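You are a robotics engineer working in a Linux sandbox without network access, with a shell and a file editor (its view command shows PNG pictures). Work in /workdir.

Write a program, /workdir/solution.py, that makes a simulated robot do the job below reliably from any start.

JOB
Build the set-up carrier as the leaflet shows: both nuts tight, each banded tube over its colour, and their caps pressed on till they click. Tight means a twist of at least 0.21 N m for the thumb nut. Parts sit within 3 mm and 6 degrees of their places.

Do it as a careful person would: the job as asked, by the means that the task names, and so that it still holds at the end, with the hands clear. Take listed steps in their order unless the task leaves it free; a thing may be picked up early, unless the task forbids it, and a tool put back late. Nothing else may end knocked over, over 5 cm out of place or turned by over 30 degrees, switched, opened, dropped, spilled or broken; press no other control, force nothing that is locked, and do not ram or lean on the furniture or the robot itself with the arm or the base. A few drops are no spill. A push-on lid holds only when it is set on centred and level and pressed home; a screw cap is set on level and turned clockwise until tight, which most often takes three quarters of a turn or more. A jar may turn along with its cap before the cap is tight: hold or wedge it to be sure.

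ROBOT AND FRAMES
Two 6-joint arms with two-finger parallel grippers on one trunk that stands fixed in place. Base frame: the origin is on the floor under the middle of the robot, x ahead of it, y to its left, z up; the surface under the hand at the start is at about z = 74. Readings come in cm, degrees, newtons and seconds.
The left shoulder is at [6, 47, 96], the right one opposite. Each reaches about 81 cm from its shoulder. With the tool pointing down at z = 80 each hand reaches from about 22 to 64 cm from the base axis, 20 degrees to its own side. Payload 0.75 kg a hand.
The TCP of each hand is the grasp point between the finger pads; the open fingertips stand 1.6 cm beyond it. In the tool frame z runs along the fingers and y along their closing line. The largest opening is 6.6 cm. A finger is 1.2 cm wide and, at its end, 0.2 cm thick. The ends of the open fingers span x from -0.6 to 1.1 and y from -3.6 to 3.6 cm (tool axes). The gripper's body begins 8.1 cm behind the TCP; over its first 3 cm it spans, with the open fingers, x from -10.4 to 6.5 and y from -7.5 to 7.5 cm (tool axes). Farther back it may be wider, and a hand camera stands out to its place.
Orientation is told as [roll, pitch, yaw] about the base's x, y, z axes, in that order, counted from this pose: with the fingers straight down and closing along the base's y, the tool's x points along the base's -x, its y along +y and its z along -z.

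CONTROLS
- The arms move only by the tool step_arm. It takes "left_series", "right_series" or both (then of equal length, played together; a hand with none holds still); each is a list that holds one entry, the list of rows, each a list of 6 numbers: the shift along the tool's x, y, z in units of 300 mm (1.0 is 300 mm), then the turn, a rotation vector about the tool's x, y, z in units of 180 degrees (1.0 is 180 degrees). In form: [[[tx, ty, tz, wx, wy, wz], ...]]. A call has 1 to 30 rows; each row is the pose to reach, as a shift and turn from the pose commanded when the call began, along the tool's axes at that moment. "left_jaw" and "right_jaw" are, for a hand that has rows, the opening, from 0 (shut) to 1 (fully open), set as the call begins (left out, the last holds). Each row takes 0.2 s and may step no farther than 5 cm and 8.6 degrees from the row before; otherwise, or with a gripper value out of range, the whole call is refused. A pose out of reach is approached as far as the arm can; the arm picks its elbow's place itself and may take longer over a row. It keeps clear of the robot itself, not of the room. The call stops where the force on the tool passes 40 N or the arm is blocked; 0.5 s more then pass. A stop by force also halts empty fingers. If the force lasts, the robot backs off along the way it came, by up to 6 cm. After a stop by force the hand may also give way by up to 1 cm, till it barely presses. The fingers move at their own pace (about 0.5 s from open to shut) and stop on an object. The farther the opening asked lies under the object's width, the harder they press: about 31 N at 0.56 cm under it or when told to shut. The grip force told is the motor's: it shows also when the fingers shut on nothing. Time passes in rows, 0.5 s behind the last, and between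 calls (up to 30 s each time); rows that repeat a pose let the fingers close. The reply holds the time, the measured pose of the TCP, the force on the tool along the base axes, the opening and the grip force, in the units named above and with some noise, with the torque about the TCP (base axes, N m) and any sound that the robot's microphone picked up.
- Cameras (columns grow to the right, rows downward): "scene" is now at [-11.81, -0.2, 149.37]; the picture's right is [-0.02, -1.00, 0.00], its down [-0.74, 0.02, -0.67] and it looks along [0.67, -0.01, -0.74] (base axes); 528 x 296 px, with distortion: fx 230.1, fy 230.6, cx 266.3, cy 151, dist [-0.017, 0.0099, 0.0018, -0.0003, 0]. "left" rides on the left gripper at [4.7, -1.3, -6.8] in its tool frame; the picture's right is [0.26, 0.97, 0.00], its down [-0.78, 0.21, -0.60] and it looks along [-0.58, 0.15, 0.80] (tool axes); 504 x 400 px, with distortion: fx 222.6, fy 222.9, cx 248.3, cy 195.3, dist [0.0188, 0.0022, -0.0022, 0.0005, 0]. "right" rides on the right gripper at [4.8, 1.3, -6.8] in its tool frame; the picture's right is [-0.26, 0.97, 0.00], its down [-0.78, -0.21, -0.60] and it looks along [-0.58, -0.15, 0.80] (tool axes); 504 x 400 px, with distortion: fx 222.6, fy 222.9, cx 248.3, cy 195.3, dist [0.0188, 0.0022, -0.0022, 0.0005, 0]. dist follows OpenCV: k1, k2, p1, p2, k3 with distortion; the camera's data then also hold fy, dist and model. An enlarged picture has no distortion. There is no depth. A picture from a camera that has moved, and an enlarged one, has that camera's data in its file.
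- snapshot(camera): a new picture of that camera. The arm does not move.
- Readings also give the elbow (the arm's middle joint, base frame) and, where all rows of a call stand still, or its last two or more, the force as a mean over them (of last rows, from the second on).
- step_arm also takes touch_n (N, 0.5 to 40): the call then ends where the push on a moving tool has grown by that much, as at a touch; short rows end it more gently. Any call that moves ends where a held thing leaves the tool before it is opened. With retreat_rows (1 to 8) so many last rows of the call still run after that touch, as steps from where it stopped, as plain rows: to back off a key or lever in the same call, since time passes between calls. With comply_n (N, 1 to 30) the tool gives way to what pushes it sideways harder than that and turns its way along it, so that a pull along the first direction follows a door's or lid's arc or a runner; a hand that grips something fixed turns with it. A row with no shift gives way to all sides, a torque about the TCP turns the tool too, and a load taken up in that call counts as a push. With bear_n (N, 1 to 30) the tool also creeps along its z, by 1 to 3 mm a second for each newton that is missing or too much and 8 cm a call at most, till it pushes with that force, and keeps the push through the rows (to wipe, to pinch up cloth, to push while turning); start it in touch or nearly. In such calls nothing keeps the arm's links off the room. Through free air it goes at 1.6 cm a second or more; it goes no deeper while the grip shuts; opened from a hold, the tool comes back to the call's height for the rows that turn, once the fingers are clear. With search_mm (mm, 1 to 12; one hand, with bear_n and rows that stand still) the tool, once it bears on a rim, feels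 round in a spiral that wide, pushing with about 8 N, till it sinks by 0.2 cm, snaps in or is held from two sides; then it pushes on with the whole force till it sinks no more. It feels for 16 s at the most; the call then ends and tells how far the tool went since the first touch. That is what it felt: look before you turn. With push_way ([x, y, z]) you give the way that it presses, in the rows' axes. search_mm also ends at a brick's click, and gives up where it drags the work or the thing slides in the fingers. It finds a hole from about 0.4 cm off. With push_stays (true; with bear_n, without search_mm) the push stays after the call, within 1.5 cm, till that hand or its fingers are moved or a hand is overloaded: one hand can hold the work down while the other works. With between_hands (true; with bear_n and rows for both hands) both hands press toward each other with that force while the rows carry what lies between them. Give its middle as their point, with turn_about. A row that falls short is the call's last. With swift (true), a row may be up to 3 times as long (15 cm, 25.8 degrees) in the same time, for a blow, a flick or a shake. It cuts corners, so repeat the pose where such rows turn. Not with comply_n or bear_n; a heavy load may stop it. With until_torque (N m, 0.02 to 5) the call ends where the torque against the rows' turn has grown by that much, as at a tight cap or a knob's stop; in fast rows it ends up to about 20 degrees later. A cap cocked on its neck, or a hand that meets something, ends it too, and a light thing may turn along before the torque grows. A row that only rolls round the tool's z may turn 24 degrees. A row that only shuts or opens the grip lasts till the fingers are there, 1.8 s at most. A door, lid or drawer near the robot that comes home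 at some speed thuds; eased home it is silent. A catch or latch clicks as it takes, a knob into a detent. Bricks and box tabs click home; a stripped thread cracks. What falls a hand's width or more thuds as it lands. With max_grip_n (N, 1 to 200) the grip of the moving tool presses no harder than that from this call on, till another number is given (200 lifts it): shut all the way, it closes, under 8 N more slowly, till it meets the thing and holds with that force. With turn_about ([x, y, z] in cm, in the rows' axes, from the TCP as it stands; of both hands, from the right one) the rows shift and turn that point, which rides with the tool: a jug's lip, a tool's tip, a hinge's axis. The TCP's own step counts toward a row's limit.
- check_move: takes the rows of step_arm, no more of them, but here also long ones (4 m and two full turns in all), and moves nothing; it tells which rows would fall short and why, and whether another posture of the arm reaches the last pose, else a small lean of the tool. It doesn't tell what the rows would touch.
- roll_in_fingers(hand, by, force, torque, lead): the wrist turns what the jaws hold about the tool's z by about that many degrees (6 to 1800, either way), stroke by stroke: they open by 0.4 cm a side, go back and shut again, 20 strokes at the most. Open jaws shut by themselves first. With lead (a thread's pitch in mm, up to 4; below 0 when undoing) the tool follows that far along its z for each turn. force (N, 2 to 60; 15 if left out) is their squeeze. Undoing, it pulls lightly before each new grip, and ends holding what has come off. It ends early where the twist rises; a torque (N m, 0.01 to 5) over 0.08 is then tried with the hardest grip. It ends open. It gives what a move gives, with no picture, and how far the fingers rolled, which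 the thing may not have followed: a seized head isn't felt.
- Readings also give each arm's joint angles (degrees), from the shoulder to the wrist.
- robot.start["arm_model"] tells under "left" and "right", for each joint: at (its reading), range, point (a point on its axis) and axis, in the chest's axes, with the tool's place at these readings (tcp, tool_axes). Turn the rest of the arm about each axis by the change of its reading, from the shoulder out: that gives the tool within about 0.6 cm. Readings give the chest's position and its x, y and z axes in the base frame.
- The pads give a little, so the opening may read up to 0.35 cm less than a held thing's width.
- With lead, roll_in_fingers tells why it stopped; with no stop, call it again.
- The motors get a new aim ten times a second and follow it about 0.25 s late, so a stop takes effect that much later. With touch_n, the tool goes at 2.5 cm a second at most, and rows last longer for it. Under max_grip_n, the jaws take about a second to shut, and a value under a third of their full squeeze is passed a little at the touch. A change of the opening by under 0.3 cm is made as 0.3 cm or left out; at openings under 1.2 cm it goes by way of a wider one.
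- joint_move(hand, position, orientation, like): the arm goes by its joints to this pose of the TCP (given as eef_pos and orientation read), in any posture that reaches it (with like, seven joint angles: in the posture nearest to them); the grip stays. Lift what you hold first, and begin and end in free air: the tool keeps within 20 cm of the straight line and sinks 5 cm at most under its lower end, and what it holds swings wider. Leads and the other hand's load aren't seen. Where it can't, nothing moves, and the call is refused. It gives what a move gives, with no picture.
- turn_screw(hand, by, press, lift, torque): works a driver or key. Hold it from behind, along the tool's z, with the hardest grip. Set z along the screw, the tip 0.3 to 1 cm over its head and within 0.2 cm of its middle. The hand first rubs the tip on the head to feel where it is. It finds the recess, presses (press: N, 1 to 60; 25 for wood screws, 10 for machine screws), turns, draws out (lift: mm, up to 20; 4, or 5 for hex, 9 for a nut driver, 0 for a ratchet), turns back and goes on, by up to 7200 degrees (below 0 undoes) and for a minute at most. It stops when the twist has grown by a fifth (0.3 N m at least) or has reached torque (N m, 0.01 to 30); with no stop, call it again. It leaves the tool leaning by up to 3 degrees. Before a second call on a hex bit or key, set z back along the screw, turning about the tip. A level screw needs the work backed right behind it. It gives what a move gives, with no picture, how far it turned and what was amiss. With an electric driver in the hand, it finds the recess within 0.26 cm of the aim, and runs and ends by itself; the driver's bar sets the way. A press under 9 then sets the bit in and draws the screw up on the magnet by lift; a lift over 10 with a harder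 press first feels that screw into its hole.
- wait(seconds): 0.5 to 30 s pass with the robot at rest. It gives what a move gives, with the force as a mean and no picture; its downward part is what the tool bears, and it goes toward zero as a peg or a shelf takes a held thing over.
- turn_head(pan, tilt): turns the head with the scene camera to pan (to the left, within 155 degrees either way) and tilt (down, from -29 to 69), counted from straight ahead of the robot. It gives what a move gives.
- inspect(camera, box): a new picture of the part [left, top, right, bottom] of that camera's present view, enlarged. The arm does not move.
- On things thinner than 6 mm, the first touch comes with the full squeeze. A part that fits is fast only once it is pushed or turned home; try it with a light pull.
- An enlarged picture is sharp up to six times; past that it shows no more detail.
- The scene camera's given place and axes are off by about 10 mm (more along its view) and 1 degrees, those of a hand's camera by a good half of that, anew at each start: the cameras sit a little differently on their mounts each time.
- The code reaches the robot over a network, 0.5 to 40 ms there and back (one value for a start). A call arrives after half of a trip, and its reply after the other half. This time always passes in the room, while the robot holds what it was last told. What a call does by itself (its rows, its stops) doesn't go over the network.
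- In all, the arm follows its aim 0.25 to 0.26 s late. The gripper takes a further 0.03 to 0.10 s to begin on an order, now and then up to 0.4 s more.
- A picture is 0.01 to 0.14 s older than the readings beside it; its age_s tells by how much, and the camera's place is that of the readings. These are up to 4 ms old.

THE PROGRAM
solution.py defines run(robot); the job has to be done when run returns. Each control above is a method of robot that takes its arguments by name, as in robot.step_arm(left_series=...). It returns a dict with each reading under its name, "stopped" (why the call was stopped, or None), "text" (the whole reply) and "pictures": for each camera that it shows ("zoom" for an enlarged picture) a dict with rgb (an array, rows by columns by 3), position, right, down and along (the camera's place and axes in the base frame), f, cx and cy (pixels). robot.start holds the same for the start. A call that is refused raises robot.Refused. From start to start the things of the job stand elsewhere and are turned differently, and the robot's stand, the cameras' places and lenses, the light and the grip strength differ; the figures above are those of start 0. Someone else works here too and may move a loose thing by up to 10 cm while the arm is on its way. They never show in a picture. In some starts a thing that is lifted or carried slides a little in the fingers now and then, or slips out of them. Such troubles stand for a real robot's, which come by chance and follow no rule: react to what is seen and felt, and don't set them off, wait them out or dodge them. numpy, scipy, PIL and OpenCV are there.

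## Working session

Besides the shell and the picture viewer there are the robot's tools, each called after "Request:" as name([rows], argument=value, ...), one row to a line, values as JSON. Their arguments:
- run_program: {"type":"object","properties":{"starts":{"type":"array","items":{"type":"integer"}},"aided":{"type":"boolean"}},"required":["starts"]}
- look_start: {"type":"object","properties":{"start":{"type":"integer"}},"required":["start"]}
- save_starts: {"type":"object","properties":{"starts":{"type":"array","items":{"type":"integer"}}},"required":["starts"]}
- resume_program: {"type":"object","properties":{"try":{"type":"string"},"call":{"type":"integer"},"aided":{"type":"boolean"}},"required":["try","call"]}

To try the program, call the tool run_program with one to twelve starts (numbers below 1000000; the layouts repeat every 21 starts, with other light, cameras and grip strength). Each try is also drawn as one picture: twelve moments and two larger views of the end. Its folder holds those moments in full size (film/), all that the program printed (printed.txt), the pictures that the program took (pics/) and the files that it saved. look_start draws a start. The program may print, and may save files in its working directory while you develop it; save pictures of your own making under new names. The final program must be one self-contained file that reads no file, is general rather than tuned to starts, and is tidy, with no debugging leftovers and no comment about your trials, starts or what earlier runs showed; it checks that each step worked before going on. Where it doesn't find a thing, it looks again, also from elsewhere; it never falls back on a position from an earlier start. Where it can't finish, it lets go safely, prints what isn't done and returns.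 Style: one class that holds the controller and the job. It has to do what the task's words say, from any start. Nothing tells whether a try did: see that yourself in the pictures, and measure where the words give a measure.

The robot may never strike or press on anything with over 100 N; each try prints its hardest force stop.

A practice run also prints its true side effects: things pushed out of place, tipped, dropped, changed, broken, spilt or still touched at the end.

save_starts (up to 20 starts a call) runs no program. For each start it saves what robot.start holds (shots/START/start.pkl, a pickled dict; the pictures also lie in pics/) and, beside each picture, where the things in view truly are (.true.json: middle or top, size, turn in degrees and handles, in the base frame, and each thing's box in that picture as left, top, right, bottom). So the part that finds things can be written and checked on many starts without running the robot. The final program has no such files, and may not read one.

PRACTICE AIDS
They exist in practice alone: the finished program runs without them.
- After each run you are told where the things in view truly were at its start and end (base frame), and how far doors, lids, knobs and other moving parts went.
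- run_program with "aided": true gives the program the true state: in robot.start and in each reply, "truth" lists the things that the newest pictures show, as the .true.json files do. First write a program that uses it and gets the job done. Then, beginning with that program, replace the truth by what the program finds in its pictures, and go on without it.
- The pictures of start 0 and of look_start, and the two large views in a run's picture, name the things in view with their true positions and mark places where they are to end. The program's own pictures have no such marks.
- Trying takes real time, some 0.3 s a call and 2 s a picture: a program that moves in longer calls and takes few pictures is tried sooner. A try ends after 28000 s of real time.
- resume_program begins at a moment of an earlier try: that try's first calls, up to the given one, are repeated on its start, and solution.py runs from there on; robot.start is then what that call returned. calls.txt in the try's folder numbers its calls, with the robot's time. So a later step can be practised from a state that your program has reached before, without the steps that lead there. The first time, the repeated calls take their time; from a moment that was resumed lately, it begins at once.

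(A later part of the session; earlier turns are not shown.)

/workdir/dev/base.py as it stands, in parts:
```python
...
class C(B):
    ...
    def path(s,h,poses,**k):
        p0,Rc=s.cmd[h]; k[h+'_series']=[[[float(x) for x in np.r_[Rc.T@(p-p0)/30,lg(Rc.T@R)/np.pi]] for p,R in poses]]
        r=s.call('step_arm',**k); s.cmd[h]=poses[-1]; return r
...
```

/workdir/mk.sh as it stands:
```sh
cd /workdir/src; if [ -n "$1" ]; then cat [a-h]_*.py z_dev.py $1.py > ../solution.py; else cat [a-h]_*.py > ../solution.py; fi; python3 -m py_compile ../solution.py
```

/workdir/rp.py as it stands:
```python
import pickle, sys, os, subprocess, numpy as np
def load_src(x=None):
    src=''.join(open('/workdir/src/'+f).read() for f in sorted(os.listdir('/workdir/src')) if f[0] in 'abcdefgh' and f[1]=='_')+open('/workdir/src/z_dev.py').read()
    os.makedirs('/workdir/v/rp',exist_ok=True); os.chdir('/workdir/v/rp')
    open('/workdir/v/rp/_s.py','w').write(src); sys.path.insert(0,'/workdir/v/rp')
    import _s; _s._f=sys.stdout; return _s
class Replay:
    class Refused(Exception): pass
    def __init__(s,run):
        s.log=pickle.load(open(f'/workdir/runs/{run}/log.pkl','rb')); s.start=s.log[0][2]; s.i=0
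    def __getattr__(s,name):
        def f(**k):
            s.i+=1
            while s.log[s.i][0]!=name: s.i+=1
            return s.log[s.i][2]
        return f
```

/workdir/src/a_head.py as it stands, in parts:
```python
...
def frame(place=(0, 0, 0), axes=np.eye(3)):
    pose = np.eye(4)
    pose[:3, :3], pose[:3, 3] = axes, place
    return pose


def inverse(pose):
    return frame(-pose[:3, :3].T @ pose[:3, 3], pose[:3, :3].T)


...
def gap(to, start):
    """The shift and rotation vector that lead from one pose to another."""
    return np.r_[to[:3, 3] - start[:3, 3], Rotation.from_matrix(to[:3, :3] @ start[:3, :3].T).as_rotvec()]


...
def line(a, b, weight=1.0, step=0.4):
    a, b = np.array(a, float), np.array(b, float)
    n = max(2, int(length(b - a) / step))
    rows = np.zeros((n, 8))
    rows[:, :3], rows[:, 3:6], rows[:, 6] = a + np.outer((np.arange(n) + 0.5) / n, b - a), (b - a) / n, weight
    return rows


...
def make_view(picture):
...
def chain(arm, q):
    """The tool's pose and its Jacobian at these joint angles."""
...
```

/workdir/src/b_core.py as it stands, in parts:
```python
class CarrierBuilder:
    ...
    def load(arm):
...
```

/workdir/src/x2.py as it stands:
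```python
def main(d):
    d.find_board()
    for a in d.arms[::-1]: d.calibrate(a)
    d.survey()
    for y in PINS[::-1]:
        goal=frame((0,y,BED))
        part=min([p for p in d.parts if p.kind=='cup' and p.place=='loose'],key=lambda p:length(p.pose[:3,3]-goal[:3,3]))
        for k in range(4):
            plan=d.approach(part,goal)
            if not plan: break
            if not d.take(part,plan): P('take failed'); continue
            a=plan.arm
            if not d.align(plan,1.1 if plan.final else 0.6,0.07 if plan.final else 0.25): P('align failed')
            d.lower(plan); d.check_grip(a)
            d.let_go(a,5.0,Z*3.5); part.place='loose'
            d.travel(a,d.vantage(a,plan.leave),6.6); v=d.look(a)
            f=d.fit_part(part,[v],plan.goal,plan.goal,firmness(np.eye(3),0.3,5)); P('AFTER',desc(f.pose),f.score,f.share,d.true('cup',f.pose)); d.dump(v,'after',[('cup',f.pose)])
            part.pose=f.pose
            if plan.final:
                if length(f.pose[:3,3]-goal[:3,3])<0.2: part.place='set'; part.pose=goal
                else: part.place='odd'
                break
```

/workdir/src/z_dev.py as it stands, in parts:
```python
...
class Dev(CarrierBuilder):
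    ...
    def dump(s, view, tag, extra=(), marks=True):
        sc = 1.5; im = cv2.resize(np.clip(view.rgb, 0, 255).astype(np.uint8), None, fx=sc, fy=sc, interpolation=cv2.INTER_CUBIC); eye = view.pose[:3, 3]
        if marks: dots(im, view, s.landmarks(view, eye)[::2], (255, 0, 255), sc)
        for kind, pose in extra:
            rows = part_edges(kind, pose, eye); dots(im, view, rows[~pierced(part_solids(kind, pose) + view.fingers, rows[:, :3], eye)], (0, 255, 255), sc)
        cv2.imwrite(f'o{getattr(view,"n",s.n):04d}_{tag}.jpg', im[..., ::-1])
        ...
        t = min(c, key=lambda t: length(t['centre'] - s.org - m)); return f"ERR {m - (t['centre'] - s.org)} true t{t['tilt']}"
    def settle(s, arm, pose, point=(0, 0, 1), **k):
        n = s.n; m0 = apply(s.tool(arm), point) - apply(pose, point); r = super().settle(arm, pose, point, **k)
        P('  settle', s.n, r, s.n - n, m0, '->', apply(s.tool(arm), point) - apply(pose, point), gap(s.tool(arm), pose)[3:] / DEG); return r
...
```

```bash
cd /workdir && sed -i 's/def settle(s, arm, pose, point=(0, 0, 1), \*\*k)/def settle(s, arm, pose, point=(0, 0, 1), *a, **k)/; s/super().settle(arm, pose, point, \*\*k)/super().settle(arm, pose, point, *a, **k)/' src/z_dev.py && sh mk.sh x2 && grep -vE "look|^  File|^    " runs/010_start0/out.txt | cut -c1-200; python3 -m pyflakes solution.py 2>&1 | head
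```

```text
  head 31 0.83
  head 32 0.83
  loose cup 1 [11.65 24.38 -0.9 ] ax[0. 0.] t0 flat 0.8 0.73 ERR [ 1.05  0.28 -0.85] true t0
  loose cup 1 [ 9.02  4.11 -0.  ] ax[-0.  0.] t0 flat 0.79 0.72 ERR [0.12 0.01 0.05] true t0
  loose cup 1 [-3.19 32.98 -0.  ] ax[-0. -0.] t0 flat 0.7 0.73 ERR [0.11 0.08 0.05] true t0
  loose cup 1 [ 3.76 33.11  0.  ] ax[8.1 2.5] t9 TILTED 0.67 0.6 ERR [-0.35 -0.07  0.02] true t0
  loose nut 1 [-22.14  19.61  -0.81] ax[-26.2  -7. ] t28 TILTED 0.89 0.87 ERR [ 0.09  0.02 -0.3 ] true t36
  loose nut 1 [-8.51 25.33 -0.  ] ax[-0. -0.] t0 flat 0.64 0.81 ERR [ 0.09  0.03 -0.  ] true t0
  loose cap 1 [-19.89  -7.24  -0.  ] ax[-0.  0.] t0 flat 0.8 0.73 ERR [ 0.01 -0.04 -0.  ] true t0
  loose cap 1 [ 12.04 -35.51  -1.13] ax[ 10.1 -21.1] t24 TILTED 0.76 0.68 ERR [ 0.86 -0.37 -0.79] true t25
  loose cap 1 [12.57 -8.59 -0.98] ax[28.4  0.5] t30 TILTED 0.7 0.57 ERR [ 0.72 -0.18 -0.77] true t32
 plan cup [ 9.02  4.11 -0.  ] ax[-0.  0.] t0 -> right yaw41 lean29 roll-0 z3.80 st58.9 | yaw36 lean29 roll0 z5.60 st43.6 [ 0.  -9.3  1.8] True 1.89 0.17
  loose cup 1 [ 7.82  9.6  -0.  ] ax[-0. -0.] t0 flat 0.85 0.82 ERR [ 0.02 -0.    0.05] true t0
 plan cup [ 7.82  9.6  -0.  ] ax[-0. -0.] t0 -> right yaw45 lean46 roll-0 z3.80 st56.9 | yaw66 lean46 roll0 z5.60 st41.2 [ 0.  -9.3  1.8] True 3.52 0.17
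  loose cup 1 [ 7.87  9.61 -0.  ] ax[-0. -0.] t0 flat 0.8 0.77 ERR [0.07 0.01 0.05] true t0
 plan cup [ 7.87  9.61 -0.  ] ax[-0. -0.] t0 -> right yaw45 lean46 roll-0 z3.80 st56.9 | yaw66 lean46 roll0 z5.60 st41.2 [ 0.  -9.3  1.8] True 3.52 0.17
Traceback (most recent call last):
TypeError: Dev.settle() takes from 3 to 4 positional arguments but 8 were given

real 90.13 cpu 13.92 calls 39
python3.13: No module named pyflakes
```

Request:
run_program(starts=[0,6], aided=true)

```text
start 0: the program ran to its end; ended at 188 s after 146 calls; force stops 0; side effects: none; picture: runs/011_start0/film.png
truly, at the start (base frame, cm): short yellow cup middle [59.6, 18.1, 77.6], turned 177.0 degrees; short yellow cup middle [45.7, 26.9, 77.6], turned -20.0 degrees; short yellow cup middle [53.5, 27.3, 77.6], turned 15.0 degrees; short yellow cup middle [57.9, -1.9, 77.6], turned -67.0 degrees; keeper plate middle [35.5, -6.0, 76.6], turned -90.0 degrees; blue-banded master tube middle [47.5, -29.5, 80.4], turned -90.0 degrees; white-banded master tube middle [55.5, -29.5, 80.4], turned -90.0 degrees; green-banded master tube middle [47.5, -36.5, 80.4], turned -90.0 degrees; orange-banded master tube middle [55.5, -36.5, 80.4], turned -90.0 degrees; thumb nut middle [26.4, 13.5, 75.1], turned -103.0 degrees; thumb nut middle [40.4, 19.3, 75.7], turned -71.0 degrees; small red cap middle [61.2, -14.4, 75.3], turned 116.0 degrees; small red cap middle [29.1, -13.2, 75.6], turned -131.0 degrees; small red cap middle [60.3, -41.4, 75.2], turned -16.0 degrees; small red cap middle [55.2, -40.8, 75.6], turned -5.0 degrees; carrier kit board middle [44.0, -6.0, 75.5], turned -90.0 degrees
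truly, at the end (base frame, cm): short yellow cup middle [49.8, -9.8, 79.9], turned 138.0 degrees; short yellow cup middle [49.0, -2.9, 79.4], turned -43.0 degrees; short yellow cup middle [50.0, 2.8, 79.9], turned -7.0 degrees; short yellow cup middle [49.0, -15.3, 79.4], turned -72.0 degrees; keeper plate middle [35.5, -6.0, 76.6], turned -90.0 degrees; blue-banded master tube middle [47.5, -29.5, 80.4], turned -90.0 degrees; white-banded master tube middle [55.5, -29.5, 80.4], turned -90.0 degrees; green-banded master tube middle [47.5, -36.5, 80.4], turned -90.0 degrees; orange-banded master tube middle [55.5, -36.5, 80.4], turned -90.0 degrees; thumb nut middle [26.4, 13.5, 75.1], turned -103.0 degrees; thumb nut middle [40.4, 19.3, 75.7], turned -71.0 degrees; small red cap middle [61.2, -14.4, 75.3], turned 116.0 degrees; small red cap middle [29.1, -13.2, 75.6], turned -131.0 degrees; small red cap middle [60.3, -41.4, 75.2], turned -16.0 degrees; small red cap middle [55.2, -40.8, 75.6], turned -5.0 degrees; set-up carrier middle [49.0, -6.0, 77.4], turned -90.0 degrees
truly, parts that move: brown mailer right front ear turns from 90 (shut) to 0 (open) degrees: -0 at the start, -0 to -0 on the way, -0 at the end; brown mailer right inner wall turns from 90 (shut) to 0 (open) degrees: 0 at the start, 0 to 0 on the way, 0 at the end

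start 6: the program ran to its end; ended at 195 s after 149 calls; force stops 0; side effects: none; picture: runs/011_start6/film.png
truly, at the start (base frame, cm): short yellow cup middle [37.8, 21.6, 77.6], turned -137.0 degrees; short yellow cup middle [37.8, 38.9, 77.6], turned 69.0 degrees; short yellow cup middle [72.1, 39.2, 77.3], turned -91.0 degrees; short yellow cup middle [52.5, 32.5, 77.6], turned -74.0 degrees; keeper plate middle [45.5, 9.0, 76.6], turned -90.0 degrees; blue-banded master tube middle [57.5, -14.5, 80.4], turned -90.0 degrees; white-banded master tube middle [65.5, -14.5, 80.4], turned -90.0 degrees; green-banded master tube middle [57.5, -21.5, 80.4], turned -90.0 degrees; orange-banded master tube middle [65.5, -21.5, 80.4], turned -90.0 degrees; thumb nut middle [41.3, 31.6, 75.7], turned 144.0 degrees; thumb nut middle [55.8, 39.2, 75.7], turned -21.0 degrees; small red cap middle [39.2, 8.6, 75.6], turned 43.0 degrees; small red cap middle [38.2, -12.4, 75.6], turned 103.0 degrees; small red cap middle [46.7, -24.3, 75.6], turned 67.0 degrees; small red cap middle [40.7, -23.4, 75.6], turned -22.0 degrees; carrier kit board middle [54.0, 9.0, 75.5], turned -90.0 degrees
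truly, at the end (base frame, cm): short yellow cup middle [59.9, -1.1, 79.9], turned 178.0 degrees; short yellow cup middle [59.0, 18.3, 79.4], turned 54.0 degrees; short yellow cup middle [59.0, 12.1, 79.4], turned -117.0 degrees; short yellow cup middle [59.0, 5.9, 79.4], turned -93.0 degrees; keeper plate middle [45.5, 9.0, 76.6], turned -90.0 degrees; blue-banded master tube middle [57.5, -14.5, 80.4], turned -90.0 degrees; white-banded master tube middle [65.5, -14.5, 80.4], turned -90.0 degrees; green-banded master tube middle [57.5, -21.5, 80.4], turned -90.0 degrees; orange-banded master tube middle [65.5, -21.5, 80.4], turned -90.0 degrees; thumb nut middle [41.3, 31.6, 75.7], turned 144.0 degrees; thumb nut middle [55.8, 39.2, 75.7], turned -21.0 degrees; small red cap middle [39.2, 8.6, 75.6], turned 43.0 degrees; small red cap middle [38.2, -12.4, 75.6], turned 103.0 degrees; small red cap middle [46.7, -24.3, 75.6], turned 67.0 degrees; small red cap middle [40.7, -23.4, 75.6], turned -22.0 degrees; set-up carrier middle [59.0, 9.0, 77.4], turned -90.0 degrees
truly, parts that move: brown mailer right front ear turns from 90 (shut) to 0 (open) degrees: -0 at the start, -0 to -0 on the way, -0 at the end
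```

```bash
cd /workdir && sed -n '22,$p' runs/011_start0/out.txt | cut -c1-210 | head -90
```

```text
 plan cup [ 9.02  4.11 -0.  ] ax[-0. -0.] t0 -> right yaw41 lean29 roll-0 z3.80 st58.9 | yaw36 lean29 roll0 z5.60 st43.6 [ 0.  -9.3  1.8] True 1.89 0.23
  look 35 r 0.82/149 [ 7.   1.8 10.7] d [-0.09  0.02 -0.06] [0.02 0.09 0.04]
  loose cup 1 [ 8.96  4.1  -0.  ] ax[-0. -0.] t0 flat 0.83 0.82 ERR [0.06 0.   0.05] true t0
 plan cup [ 8.96  4.1  -0.  ] ax[-0. -0.] t0 -> right yaw41 lean29 roll-0 z3.80 st59.0 | yaw36 lean29 roll0 z5.60 st43.7 [ 0.  -9.3  1.8] True 1.9 0.24
  look 37 r 0.87/100 [8.8 3.8 8.2] d [ 0.09 -0.06  0.03] [ 0.02 -0.11 -0.07]
  settle 37 True 0 [ 0.02 -0.14  0.07] -> [ 0.02 -0.14  0.07] [-0.11  0.01 -0.04]
  settle 39 True 1 [-0.04 -0.22 -0.03] -> [0.09 0.08 0.09] [-0.1  -0.05 -0.1 ]
  look 41 r 0.84/72 [8.9 4.1 4.9] d [ 0.02 -0.   -0.02] [0.   0.01 0.04]
  grip 41 True 0.81 0.73 o 3.8 in [ 2.31 -0.01  4.3 ] d [-0.04 -0.01 -0.04] [ 0.25 -0.04 -0.14] sp [0.01 0.01 0.01] [8.95 4.13 0.04] ax[-0.3 -0.1] t0 ERR [ 0.04  0.03 -0.01] true t0
  look 44 r 0.81/402 [ 0.2 -9.4  9.7] d [ 0.01  0.04 -0.01] [-0.02  0.02  0.02]
  grip 44 True 0.8 0.69 o 3.8 in [ 2.32 -0.01  4.29] d [ 0.01  0.   -0.01] [ 0.01 -0.02 -0.  ] sp [0.01 0.01 0.01] [ 0.29 -9.26  4.87] ax[-0.7 -0.9] t1 ERR [ 0.05 -0.01  0.02] true t1
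  settle 49 True 5 [0.29 0.04 1.97] -> [-0.1  -0.   -0.05] [ 0.18  0.44 -0.6 ]
  look 50 r 0.80/380 [-0.1 -9.4  7.7] d [ 0.02 -0.04  0.01] [-0.03  0.01 -0.05]
  grip 50 True 0.79 0.69 o 3.8 in [ 2.32 -0.    4.29] d [0.   0.01 0.  ] [-0.05  0.01  0.03] sp [0.01 0.01 0.01] [-0.1  -9.34  2.86] ax[ 0.6 -0.1] t1 ERR [ 0.13 -0.04  0.01] true t1
  lower 51 t 89.0 [ 0.11 -9.27  6.7 ] F [ 0.  -1.7  4.8] [-0.14, 0.19, 0.01] o 3.8 31.2 [ 0.15 -9.26  1.83] ax[-0.   0.1] t0
  look 52 r 0.81/353 [ 0.1 -9.3  6.7] d [-0.04  0.    0.  ] [-0.03  0.04  0.02]
  grip 52 True 0.8 0.7 o 3.8 in [ 2.32 -0.    4.29] d [-0. -0. -0.] [ 0.03 -0.02 -0.02] sp [0.01 0.01 0.01] [ 0.1  -9.25  1.81] ax[0.1 0.1] t0 ERR [ 0.    0.05 -0.04] true t0
  look 56 r 0.84/372 [ -2.1 -10.8  13.3] d [-0.01  0.01  0.02] [ 0.03 -0.   -0.  ]
AFTER [ 0.14 -9.23  1.77] ax[-0.5 -0.2] t1 0.87 0.81 ERR [0.12 0.06 0.02] true t0
 plan cup [11.64 24.37 -0.9 ] ax[0. 0.] t0 -> left yaw-13 lean39 roll-0 z2.90 st49.5 | yaw-53 lean39 roll0 z5.60 st58.1 [ 0.  -3.1  1.8] True 2.72 0.22
  look 60 l 0.89/79 [ 8.  25.3  9.6] d [-0.06 -0.03 -0.06] [-0.02  0.08 -0.07]
  loose cup 1 [10.73 24.06  0.  ] ax[-0. -0.] t0 flat 0.85 0.77 ERR [ 0.13 -0.04  0.05] true t0
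 plan cup [10.73 24.06  0.  ] ax[-0. -0.] t0 -> left yaw-14 lean39 roll0 z3.80 st48.8 | yaw-53 lean39 roll0 z5.60 st58.0 [ 0.  -3.1  1.8] True 2.71 0.23
  look 62 l 0.89/78 [10.4 24.2  8. ] d [-0.01 -0.01  0.02] [ 0.01 -0.02 -0.05]
  settle 62 True 0 [ 0.09  0.1  -0.1 ] -> [ 0.09  0.1  -0.1 ] [0.04 0.21 0.31]
  settle 65 True 2 [ 0.18 -0.01  0.1 ] -> [0.12 0.01 0.02] [ 0.05 -0.22 -0.07]
  look 67 l 0.93/73 [10.5 24.1  4.8] d [-0.01 -0.    0.01] [-0.04  0.01  0.01]
  grip 67 True 0.81 0.68 o 3.82 in [2.9  0.   3.72] d [ 0.15  0.   -0.19] [ 0.1   0.24 -0.08] sp [0.01 0.01 0.01] [10.6  24.05  0.1 ] ax[-0.1  0.3] t0 ERR [-0.   -0.03  0.05] true t0
  look 70 l 0.75/197 [-0.2 -3.2  8.7] d [0.03 0.06 0.01] [-0.03 -0.05  0.05]
  grip 70 True 0.82 0.69 o 3.82 in [2.92 0.01 3.7 ] d [ 0.02  0.01 -0.02] [ 0.03 -0.1  -0.03] sp [0.01 0.01 0.01] [-0.17 -3.24  3.96] ax[-0.1 -0.1] t0 ERR [ 0.02 -0.04  0.01] true t0
  settle 75 True 5 [-0.17 -0.14  1.06] -> [ 0.04 -0.02 -0.11] [-0.13 -0.07  0.04]
  look 76 l 0.73/221 [ 0.  -3.2  7.5] d [-0.05 -0.07  0.03] [-0.01 -0.04 -0.06]
  grip 76 True 0.8 0.68 o 3.82 in [2.92 0.01 3.7 ] d [ 0. -0.  0.] [-0.03 -0.02  0.02] sp [0.01 0.01 0.01] [ 0.08 -3.24  2.83] ax[-0.1  0.2] t0 ERR [-0.03 -0.04  0.08] true t0
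  settle 82 True 6 [ 0.08 -0.14 -0.07] -> [-0.01 -0.02 -0.1 ] [ 0.26 -0.43 -0.04]
  look 83 l 0.72/219 [ 0.  -3.1  7.5] d [0.04 0.04 0.  ] [ 0.01 -0.01  0.05]
  grip 83 True 0.8 0.68 o 3.82 in [2.92 0.01 3.7 ] d [ 0. -0.  0.] [-0.01  0.04  0.01] sp [0.01 0.01 0.01] [ 0.11 -3.12  2.82] ax[-0.4 -0.2] t0 ERR [-0.01 -0.03  0.07] true t0
  settle 85 True 2 [ 0.11 -0.02 -0.08] -> [ 0.03  0.08 -0.06] [ 0.6  -0.53  0.03]
  look 86 l 0.73/220 [ 0.  -3.1  7.6] d [ 0.    0.01 -0.01] [0.02 0.01 0.01]
  grip 86 True 0.8 0.69 o 3.82 in [2.92 0.01 3.7 ] d [-0.  0.  0.] [ 0.01  0.01 -0.01] sp [0.01 0.01 0.01] [ 0.12 -3.06  2.86] ax[-0.6 -0.5] t1 ERR [-0.   -0.09  0.01] true t1
  settle 91 True 5 [ 0.12  0.04 -0.04] -> [0.07 0.04 0.04] [ 0.03 -0.07  0.08]
  lower 92 t 131.3 [ 0.12 -3.18  7.25] F [-8.4 13.2  4.8] [0.21, 0.15, 0.04] o 3.82 30.6 [ 0.21 -3.27  2.54] ax[-0.4  0.7] t1
  look 93 l 0.71/224 [ 0.2 -3.2  7.3] d [ 0.01 -0.01  0.02] [-0.03 -0.01  0.01]
  grip 93 True 0.8 0.69 o 3.82 in [2.92 0.01 3.7 ] d [ 0. -0. -0.] [-0.03 -0.01  0.03] sp [0.01 0.01 0.01] [ 0.25 -3.31  2.55] ax[-0.4  0.7] t1 ERR [ 0.03 -0.07  0.  ] true t1
  look 97 l 0.70/296 [-2.3 -0.1 13. ] d [-0.03  0.01 -0.03] [ 0.03  0.01 -0.04]
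AFTER [ 0.44 -3.46  2.22] ax[-4.1  2.8] t5 0.58 0.32 ERR [-0.55  0.48 -0.04] true t13
 plan cup [-3.2  32.98 -0.  ] ax[-0. -0.] t0 -> left yaw-27 lean23 roll0 z3.80 st36.9 | yaw-49 lean23 roll0 z5.60 st58.4 [0.  3.1 1.8] True 1.2 0.29
  look 100 l 0.88/46 [-5.2 34.  11.4] d [-0.03  0.03 -0.02] [0.01 0.07 0.06]
  loose cup 1 [-3.26 32.95  0.  ] ax[-0.  0.] t0 flat 0.87 0.79 ERR [0.04 0.05 0.05] true t0
 plan cup [-3.26 32.95  0.  ] ax[-0.  0.] t0 -> left yaw-27 lean23 roll0 z3.80 st36.9 | yaw-49 lean23 roll0 z5.60 st58.4 [0.  3.1 1.8] True 1.19 0.28
  look 102 l 0.87/37 [-3.5 32.8  7.9] d [-0.03 -0.   -0.02] [0.   0.04 0.01]
  settle 103 True 1 [-0.11 -0.27 -0.19] -> [-0.02 -0.07 -0.06] [0.33 0.03 0.41]
  settle 105 True 1 [0.12 0.04 0.06] -> [0.12 0.01 0.05] [-0.06 -0.28 -0.18]
  look 107 l 0.71/17 [-3.2 33.   4.9] d [-0.01 -0.   -0.01] [0.   0.02 0.01]
  grip 107 True 0.83 0.71 o 3.88 in [ 1.96 -0.02  4.37] d [ 0.04 -0.02 -0.13] [ 0.22  0.5  -0.09] sp [0.01 0.01 0.01] [-3.28 33.04  0.11] ax[0.1 0.7] t1 ERR [0.02 0.07 0.06] true t1
  look 110 l 0.79/197 [-0.3  2.8  8.4] d [ 0.06 -0.03  0.07] [-0.1  -0.15  0.09]
  grip 110 True 0.83 0.7 o 3.88 in [ 1.99 -0.02  4.36] d [ 0.02 -0.   -0.01] [-0.14  0.01  0.06] sp [0.01 0.01 0.01] [-0.41  2.87  3.58] ax[ 0.4 -0.1] t0 ERR [ 0.01 -0.04  0.03] true t1
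  settle 114 True 4 [-0.41 -0.23  0.68] -> [ 0.    0.   -0.02] [-0.19  0.65 -0.36]
  look 115 l 0.76/201 [0.1 3.  7.7] d [-0.03 -0.03  0.01] [ 0.   -0.   -0.01]
  grip 115 True 0.83 0.7 o 3.88 in [ 1.99 -0.02  4.35] d [-0. -0. -0.] [ 0.03  0.03 -0.01] sp [0.01 0.01 0.01] [0.04 3.09 2.88] ax[0.6 0.3] t1 ERR [-0.03 -0.09  0.03] true t1
  lower 116 t 157.1 [0.02 2.98 6.61] F [ 2.1 -2.7  4.2] [0.21, 0.15, -0.02] o 3.88 31.0 [-0.02  3.04  1.82] ax[-0.2  0.5] t1
  look 117 l 0.81/200 [0.1 3.  6.6] d [0.02 0.   0.01] [-0.01 -0.03  0.01]
  grip 117 True 0.83 0.71 o 3.88 in [ 1.98 -0.01  4.36] d [-0.01  0.01  0.01] [ 0.03 -0.06 -0.01] sp [0.01 0.01 0.01] [0.06 3.02 1.83] ax[-0.3  0.5] t1 ERR [ 0.04 -0.05 -0.02] true t0
  look 121 l 0.81/222 [-1.3  4.5 14. ] d [-0.01  0.02 -0.01] [ 0.06  0.01 -0.04]
AFTER [0.08 3.02 1.79] ax[-0.5  0.1] t1 0.86 0.77 ERR [ 0.06 -0.07  0.04] true t0
 plan cup [ 3.83 33.08 -0.17] ax[9.8 3.7] t11 -> left yaw-23 lean8 roll-7 z3.57 st49.0 | yaw-46 lean16 roll0 z5.60 st56.3 [0.  9.3 1.8] True 0.57 0.22
  look 124 l 0.70/80 [ 4.1 34.1 11.7] d [-0.04 -0.03 -0.03] [-0.04  0.1   0.04]
  loose cup 1 [ 4.49 33.3   0.  ] ax[-0. -0.] t0 flat 0.83 0.73 ERR [-0.01 -0.    0.05] true t0
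 plan cup [ 4.49 33.3   0.  ] ax[-0. -0.] t0 -> left yaw-23 lean16 roll0 z3.80 st46.2 | yaw-46 lean16 roll0 z5.60 st56.3 [0.  9.3 1.8] True 0.41 0.23
  look 126 l 0.71/24 [ 4.7 33.1  8.2] d [-0.   -0.09 -0.  ] [-0.07 -0.05 -0.04]
  settle 127 True 1 [ 0.14 -0.16  0.08] -> [-0.18  0.09 -0.21] [0.1  0.42 0.02]
  settle 129 True 1 [-0.06  0.01  0.14] -> [-0.09  0.01  0.01] [-0.23  0.32 -0.2 ]
  look 131 l 0.69/10 [ 4.6 33.3  4.9] d [-0.   -0.01 -0.  ] [-0.    0.   -0.01]
  grip 131 True 0.85 0.74 o 3.86 in [1.28 0.01 4.56] d [-0.07  0.01 -0.13] [ 0.5  -0.04 -0.14] sp [0.01 0.01 0.01] [ 4.61 33.27  0.13] ax[-0.5  0.3] t1 ERR [-0.01 -0.11  0.08] true t0
  look 134 l 0.72/267 [0.  9.2 8.9] d [0.1  0.08 0.02] [ 0.08 -0.03  0.01]
  grip 134 True 0.85 0.74 o 3.86 in [1.3  0.02 4.55] d [ 0.02  0.01 -0.01] [-0.15 -0.04  0.04] sp [0.01 0.01 0.01] [-0.02  9.22  4.18] ax[0.4 0. ] t0 ERR [-0.   -0.08  0.03] true t1
  settle 139 True 5 [-0.02 -0.08  1.28] -> [ 0.07 -0.03 -0.14] [-0.64 -0.04 -0.17]
  look 140 l 0.71/289 [0.1 9.3 7.5] d [ 0.01 -0.01  0.02] [-0.02  0.02  0.01]
  grip 140 True 0.84 0.73 o 3.84 in [1.29 0.02 4.55] d [-0. -0.  0.] [ 0.01  0.01 -0.  ] sp [0.01 0.01 0.01] [0.13 9.26 2.78] ax[-0.   0.7] t1 ERR [ 0.02 -0.    0.03] true t1
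  lower 141 t 183.5 [0.3  9.07 7.3 ] F [-8.4  9.6  5.1] [-0.03, 0.04, -0.07] o 3.84 31.0 [0.35 9.02 2.57] ax[-0.7  1. ] t1
  look 142 l 0.70/275 [0.4 9.1 7.3] d [-0.01  0.01  0.01] [0.03 0.03 0.01]
  grip 142 True 0.85 0.73 o 3.84 in [1.3  0.02 4.55] d [ 0.  0. -0.] [-0.03 -0.01  0.01] sp [0.01 0.01 0.01] [0.4  9.04 2.55] ax[-0.7  1. ] t1 ERR [ 0.07 -0.01 -0.  ] true t1
  look 146 l 0.76/326 [-1.  10.3 13.5] d [ 0.02  0.02 -0.04] [ 0.05 -0.07 -0.02]
AFTER [0.64 8.98 2.31] ax[-4.5  1.6] t5 0.63 0.38 ERR [-0.58  0.25  0.05] true t13
real 275.95 cpu 26.94 calls 146
```

```bash
cd /workdir && cat > dev/t2.py <<'EOF'
import sys; sys.path.insert(0,'/workdir')
from rp import *
S=load_src(); S._f=open('/dev/null','w')
exec(open('/workdir/src/x2.py').read(),S.__dict__)
out=[]
for st in (0,6):
    r=Replay(f'011_start{st}'); d=S.Dev(r); d.dump=lambda *a,**k:None
    op=d.play
    def play(arm,commands,jaw=None,**o):
        q0=arm.q.copy(); c0=arm.command.copy(); sag=arm.sag.copy(); res=op(arm,commands,jaw,**o)
        out.append(dict(st=st,n=d.n,arm=arm.name,q0=q0,c0=c0,c=commands[-1],q=arm.q.copy(),sag=sag,rows=len(commands),cs=np.array(commands),F=arm.force,J=S.chain(arm,arm.q)[1],M=d.reading[arm.name+'_wrist_torque'])); return res
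    d.play=play
    S.main(d)
pickle.dump(out,open('/workdir/v/mv.pkl','wb'))
D=S.DEG
for o in out:
    if o['st']==0 and 68<o['n']<93 or o['st']==0 and 132<o['n']<143: print(o['n'],o['rows'],'dc',((o['c']-o['c0'])/D)[[0,1,2,4]],'dq',((o['q']-o['q0'])/D)[[0,1,2,4]],'lag',((o['q']-o['c'])/D)[[0,1,2,4]],'sag',(o['sag']/D)[[0,1,2,4]],'tau',(o['J'][:3].T@o['F']/100+o['J'][3:].T@o['M'])[[0,1,2,4]])
EOF
python3 dev/t2.py
```

```text
69 13 dc [ 20.59  19.93 -41.88  17.93] dq [ 20.53  18.63 -41.88  17.57] lag [0.11 0.91 0.91 0.28] sag [0.15 1.34 0.65 0.44] tau [-0.09  1.18  3.13  2.39]
71 1 dc [-0.73  1.59 -1.35  0.02] dq [-0.74  1.1  -0.38 -0.28] lag [0.09 0.63 1.39 0.17] sag [0.37 1.52 0.61 0.45] tau [-0.34  1.34  3.32  2.58]
72 1 dc [ 0.83 -0.    0.08 -0.28] dq [ 0.37  0.17 -0.11 -0.25] lag [-0.37  0.8   1.2   0.2 ] sag [0.14 1.41 0.8  0.45] tau [ 0.19 -1.35 -1.72 -1.01]
73 1 dc [ 0.14 -1.35  0.81 -0.25] dq [ 0.07 -0.03  0.41 -0.09] lag [-0.44  2.12  0.8   0.36] sag [0.05 1.42 0.84 0.45] tau [ 0.15  0.62 -2.02 -2.13]
74 1 dc [ 0.04 -0.07 -0.61 -0.09] dq [ 0.37 -0.16  0.24 -0.5 ] lag [-0.1   2.03  1.65 -0.06] sag [-0.03  1.45  0.95  0.45] tau [-0.14  1.76 -0.42 -1.  ]
75 1 dc [-0.72 -0.22  1.   -0.62] dq [-0.3  -0.11  0.27 -0.38] lag [0.32 2.14 0.92 0.18] sag [0.05 1.43 1.11 0.41] tau [ 0.39  1.15 -1.83 -2.04]
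77 1 dc [ 0.11 -0.15  0.25 -0.01] dq [-0.04 -0.26  0.52 -0.14] lag [0.13 2.24 0.75 0.18] sag [0.05 1.47 1.15 0.32] tau [ 0.3   1.67 -0.64 -1.22]
78 1 dc [-0.18 -0.12  0.19 -0.14] dq [ 0.05  0.03 -0.19  0.46] lag [0.36 2.4  0.37 0.78] sag [0.04 1.53 1.11 0.32] tau [0.26 3.18 2.57 1.16]
79 1 dc [-0.08  0.2  -0.77  0.46] dq [-0.06 -0.04 -0.24 -0.04] lag [0.39 2.16 0.89 0.28] sag [0.07 1.63 0.93 0.32] tau [ 0.1   1.16 -1.15 -1.4 ]
80 1 dc [ 0.47  0.22  0.55 -0.04] dq [-0.07 -0.13  0.73 -0.51] lag [-0.15  1.8   1.06 -0.19] sag [0.09 1.63 0.89 0.32] tau [-0.17  0.21 -2.15 -1.94]
81 1 dc [ 0.19 -0.54  0.3  -0.47] dq [0.22 0.1  0.21 0.1 ] lag [-0.12  2.44  0.97  0.38] sag [0.07 1.61 1.08 0.28] tau [-0.27  2.5   1.33  0.28]
82 1 dc [-0.51 -0.05 -0.71  0.1 ] dq [ 0.05 -0.03 -0.35 -0.02] lag [0.44 2.46 1.34 0.26] sag [0.11 1.7  1.13 0.28] tau [0.16 3.   1.43 0.2 ]
84 1 dc [0.6  0.04 0.41 0.2 ] dq [ 0.03 -0.27  0.45 -0.15] lag [-0.17  2.38  0.89  0.13] sag [0.14 1.75 1.09 0.28] tau [-0.42  1.89 -0.59 -1.25]
85 1 dc [ 0.11 -0.06  0.12 -0.15] dq [ 0.09  0.06 -0.16  0.3 ] lag [-0.18  2.5   0.61  0.58] sag [0.13 1.76 1.13 0.28] tau [0.09 2.77 1.44 0.23]
87 1 dc [ 0.04  0.13 -0.36  0.41] dq [ 0.06 -0.31  0.61 -0.28] lag [-0.2   2.27  1.15  0.  ] sag [0.12 1.81 1.05 0.28] tau [-0.62  2.64  1.5   0.37]
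88 1 dc [ 0.04  0.94 -0.47 -0.28] dq [ 0.07 -0.01 -0.05 -0.53] lag [-0.17  1.32  1.56 -0.25] sag [0.1  1.74 1.21 0.28] tau [-0.23  0.95  0.13 -0.16]
89 1 dc [-0.83  0.21 -0.05  0.26] dq [-0.36  0.12 -0.66  0.73] lag [0.3  1.23 0.95 0.22] sag [0.11 1.73 1.23 0.22] tau [0.17 1.28 1.82 1.15]
90 1 dc [ 0.59 -0.45  0.65 -0.06] dq [ 0.01 -0.01  0.03 -0.01] lag [-0.28  1.67  0.33  0.27] sag [0.07 1.76 1.   0.29] tau [-0.96 -1.07 -1.87 -1.29]
91 1 dc [ 0.1   0.02  0.16 -0.01] dq [ 0.05 -0.09  0.53 -0.13] lag [-0.33  1.57  0.7   0.15] sag [0.04 1.75 0.85 0.29] tau [-0.4   0.28 -0.67 -0.75]
92 5 dc [-0.24  1.68  0.18 -1.77] dq [-0.    0.42  0.3  -1.5 ] lag [-0.1   0.3   0.83  0.42] sag [0.01 1.75 0.91 0.29] tau [-0.85 -0.97  1.8   2.07]
133 16 dc [ 22.87  19.47 -38.41  20.76] dq [ 22.87  18.27 -39.49  21.28] lag [ 0.15  0.77 -0.16  0.88] sag [0.1  1.19 0.62 0.29] tau [ 0.1  -0.47  0.12  0.39]
135 1 dc [-0.33  1.69 -1.53  0.2 ] dq [-0.3   1.24  0.18 -0.78] lag [ 0.14  0.34  1.49 -0.11] sag [0.1  1.37 0.18 0.67] tau [0.49 1.93 3.71 2.64]
136 1 dc [ 0.79 -2.25  2.37 -2.27] dq [ 0.34 -0.36  1.41 -1.65] lag [-0.31  2.24  0.53  0.51] sag [0.   1.21 0.89 0.36] tau [ 0.13 -0.43 -3.48 -2.96]
137 1 dc [-0.74 -0.17  0.05  0.16] dq [-0.09 -0.46  0.55 -0.39] lag [ 0.33  1.95  1.03 -0.03] sag [-0.01  1.37  0.87  0.35] tau [ 0.1   0.17 -3.22 -2.95]
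138 1 dc [-0.06 -0.17 -0.39 -0.39] dq [-0.06 -0.   -0.23 -0.17] lag [0.33 2.12 1.19 0.19] sag [0.01 1.35 1.05 0.35] tau [-0.36  2.23  1.48  0.39]
139 1 dc [ 0.27 -0.14  0.84 -0.17] dq [-0.04 -0.17  0.54 -0.48] lag [ 0.02  2.09  0.9  -0.13] sag [0.03 1.41 0.99 0.35] tau [ 0.14 -0.24 -3.28 -2.82]
141 5 dc [ 0.46  2.52 -0.24 -1.31] dq [ 0.13  0.31 -0.06 -0.94] lag [-0.33 -0.04  0.91  0.32] sag [0.03 1.43 1.07 0.34] tau [-0.35 -1.38  1.75  2.15]
```

```bash
cd /workdir && python3 - <<'EOF'
import pickle,numpy as np
np.set_printoptions(suppress=True,precision=2,linewidth=200)
L=pickle.load(open('runs/011_start0/log.pkl','rb'))
M={o['n']:o for o in pickle.load(open('v/mv.pkl','rb')) if o['st']==0}
for n in range(69,93):
    c,k,r=L[n]
    if c=='step_arm': print(n,r['t'],r['left_eef_pos'],r['left_orientation'],np.array(r['left_joint angles'])[[0,1,3,5]],np.degrees(M[n]['q'])[[0,1,2,4]],np.degrees(M[n]['c'])[[0,1,2,4]],r['right_eef_pos'],r['right_orientation'])
    else: print(n,c,r['pictures']['left']['position'].tolist(),r['pictures']['left']['along'].tolist())
EOF
```

```text
69 115.9 [48.06, -10.06, 83.38] [5.7, -38.6, -58.3] [54.6 60.8 41.7 38.8] [54.56 60.83 41.66 38.84] [54.45 59.92 40.76 38.57] [28.49, -50.22, 100.53] [-1.2, -0.8, 1.8]
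70 snapshot [42.35, -4.36, 85.77] [0.6914, -0.6771, -0.2521]
71 117.0 [48.87, -9.53, 82.41] [6.1, -38.2, -58.1] [53.8 62.1 40.8 38.7] [53.8  62.14 40.8  38.75] [53.71 61.51 39.41 38.59] [28.49, -50.22, 100.52] [-1.2, -0.8, 1.8]
72 117.8 [48.58, -9.84, 82.34] [6.2, -38.4, -58.4] [54.1 62.2 40.9 38.4] [54.17 62.31 40.68 38.51] [54.54 61.51 39.48 38.31] [28.49, -50.23, 100.52] [-1.2, -0.8, 1.8]
73 118.5 [48.39, -9.82, 82.1] [6.1, -38.1, -58.6] [54.3 62.2 41.3 38.3] [54.24 62.28 41.09 38.42] [54.68 60.16 40.29 38.06] [28.51, -50.23, 100.53] [-1.2, -0.8, 1.8]
74 119.2 [48.16, -10.1, 82.25] [6.7, -38.5, -59.4] [54.6 62.1 41.5 37.8] [54.61 62.12 41.33 37.91] [54.72 60.09 39.68 37.97] [28.51, -50.23, 100.53] [-1.2, -0.8, 1.8]
75 119.9 [48.32, -10.0, 82.25] [5.5, -38.8, -58.0] [54.3 62.  41.6 37.5] [54.31 62.01 41.61 37.53] [54.   59.87 40.68 37.35] [28.5, -50.23, 100.53] [-1.2, -0.8, 1.8]
76 snapshot [42.6, -4.3, 84.59] [0.6931, -0.6763, -0.2494]
77 120.8 [48.33, -9.97, 82.25] [5.1, -38.8, -57.6] [54.3 62.  41.6 37.5] [54.24 61.96 41.68 37.52] [54.11 59.72 40.93 37.34] [28.5, -50.23, 100.53] [-1.2, -0.8, 1.8]
78 121.5 [48.26, -9.95, 82.25] [5.1, -38.5, -57.6] [54.2 62.  41.6 37.9] [54.29 61.99 41.49 37.98] [53.93 59.6  41.12 37.2 ] [28.5, -50.23, 100.53] [-1.2, -0.8, 1.8]
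79 122.2 [48.43, -9.97, 82.49] [5.5, -38.8, -57.9] [54.2 62.  41.2 38. ] [54.23 61.95 41.25 37.95] [53.84 59.8  40.36 37.66] [28.5, -50.23, 100.53] [-1.2, -0.8, 1.8]
80 123.0 [48.44, -9.82, 82.24] [5.7, -38.7, -58.1] [54.2 61.9 41.8 37.5] [54.16 61.82 41.97 37.43] [54.31 60.02 40.91 37.62] [28.49, -50.23, 100.53] [-1.2, -0.8, 1.8]
81 123.8 [48.18, -9.85, 81.95] [5.8, -38.3, -58.3] [54.4 61.9 42.1 37.6] [54.39 61.92 42.18 37.53] [54.5  59.47 41.21 37.15] [28.49, -50.23, 100.53] [-1.2, -0.8, 1.8]
82 124.5 [48.29, -9.96, 82.25] [6.1, -38.7, -58.4] [54.4 61.9 41.8 37.6] [54.43 61.89 41.83 37.51] [53.99 59.43 40.5  37.25] [28.49, -50.23, 100.53] [-1.2, -0.8, 1.8]
83 snapshot [42.56, -4.26, 84.59] [0.694, -0.6751, -0.2501]
84 125.3 [48.37, -9.91, 82.32] [6.4, -38.7, -58.5] [54.4 61.9 41.8 37.6] [54.42 61.85 41.8  37.58] [54.59 59.47 40.91 37.45] [28.48, -50.24, 100.52] [-1.2, -0.8, 1.8]
85 126.1 [48.29, -9.93, 82.3] [6.5, -38.5, -58.6] [54.5 61.9 41.7 37.8] [54.51 61.91 41.64 37.88] [54.69 59.41 41.02 37.3 ] [28.48, -50.24, 100.52] [-1.2, -0.8, 1.8]
86 snapshot [42.55, -4.26, 84.66] [0.6957, -0.6731, -0.2508]
87 126.9 [48.28, -9.94, 82.34] [6.5, -38.6, -58.6] [54.5 61.8 41.7 37.8] [54.53 61.8  41.81 37.72] [54.73 59.54 40.66 37.72] [28.48, -50.24, 100.52] [-1.2, -0.8, 1.8]
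88 127.6 [48.32, -10.12, 82.51] [6.6, -39.2, -58.7] [54.6 61.8 41.7 37.2] [54.6  61.79 41.76 37.18] [54.76 60.48 40.19 37.44] [28.48, -50.24, 100.52] [-1.2, -0.8, 1.8]
89 128.3 [48.46, -10.04, 82.65] [5.6, -39.0, -58.1] [54.2 61.8 41.3 37.7] [54.23 61.92 41.1  37.92] [53.93 60.68 40.14 37.69] [28.48, -50.24, 100.52] [-1.2, -0.8, 1.8]
90 129.1 [48.51, -10.0, 82.65] [5.8, -39.0, -58.1] [54.2 61.8 41.3 37.7] [54.24 61.91 41.12 37.9 ] [54.52 60.23 40.79 37.63] [28.47, -50.24, 100.52] [-1.2, -0.8, 1.9]
91 129.8 [48.35, -9.93, 82.4] [5.6, -38.7, -58.0] [54.3 61.8 41.7 37.8] [54.28 61.82 41.66 37.77] [54.62 60.25 40.96 37.61] [28.47, -50.24, 100.52] [-1.2, -0.8, 1.9]
92 131.3 [48.43, -10.1, 81.99] [5.4, -39.5, -57.8] [54.3 62.2 42.1 36.2] [54.28 62.23 41.96 36.27] [54.38 61.93 41.14 35.85] [28.47, -50.24, 100.52] [-1.2, -0.8, 1.9]
```

```bash
cd /workdir && cat > dev/t3.py <<'EOF'
import sys; sys.path.insert(0,'/workdir')
from rp import *
import cv2
S=load_src(); D=S.DEG
M=pickle.load(open('/workdir/v/mv.pkl','rb'))
im=np.full((900,1500,3),255,np.uint8)
for j in range(6):
  for k,(st,a) in enumerate([(0,'left'),(6,'left'),(0,'right')]):
    x0,y0=j*250,k*300; cv2.rectangle(im,(x0,y0),(x0+250,y0+300),(0,0,0)); 
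    for v in (0,1,2): cv2.line(im,(x0,y0+220-v*80),(x0+250,y0+220-v*80),(200,200,200))
    for o in M:
        if o['st']!=st or o['arm']!=a: continue
        dq=(o['q']-o['q0'])[j]/D; last=(o['cs'][-1]-(o['cs'][-3] if o['rows']>2 else o['c0']))[j]/D
        q=o['q']; r=30.59*np.sin(q[1]+11.31*D)+30*np.sin(q[1]+q[2]); 
        col=(160,160,160) if abs(dq)<0.2 or dq*last<=0 else ((0,0,255) if dq>0 else (255,0,0))
        cv2.circle(im,(int(x0+r*4),int(y0+220-80*(q-o['c'])[j]/D)),2 if o['rows']<3 else 4,col,-1 if o['rows']<3 else 1)
cv2.imwrite('/workdir/v/a.png',im)
for st in (0,6):
  L=pickle.load(open(f'/workdir/runs/011_start{st}/log.pkl','rb')); d=S.Dev(Replay(f'011_start{st}'))
  for arm in d.arms:
    G=[]
    for n in range(1,len(L)):
        c,k,r=L[n]
        if c=='snapshot' and k['camera']==arm.name and L[n-1][0]=='step_arm':
            p=L[n-1][2]; T=S.frame(p[arm.name+'_eef_pos'],S.Rotation.from_euler('xyz',np.array(p[arm.name+'_orientation'])*D).as_matrix()@S.DOWN)
            G.append(S.gap(S.inverse(T)@S.make_view(r['pictures'][arm.name]).pose,arm.mount)/[1,1,1,D,D,D])
    print(st,arm.name,np.mean(G,0).round(3).tolist(),np.std(G,0).round(3).tolist(),np.abs(G-np.mean(G,0)).max(0))
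EOF
python3 dev/t3.py
```

```text
0 left [-0.043, 0.027, 0.026, 0.008, -0.048, -0.022] [0.033, 0.017, 0.022, 0.034, 0.037, 0.029] [0.09 0.04 0.05 0.07 0.09 0.06]
0 right [0.007, -0.016, -0.001, -0.085, 0.029, 0.013] [0.02, 0.015, 0.015, 0.04, 0.035, 0.035] [0.04 0.04 0.02 0.07 0.06 0.06]
6 left [-0.027, 0.038, 0.041, -0.007, -0.009, -0.022] [0.037, 0.029, 0.029, 0.031, 0.032, 0.032] [0.09 0.08 0.07 0.08 0.06 0.07]
6 right [-0.002, 0.007, 0.014, -0.001, 0.034, -0.005] [0.007, 0.027, 0.018, 0.017, 0.05, 0.02] [0.01 0.05 0.03 0.03 0.09 0.03]
```

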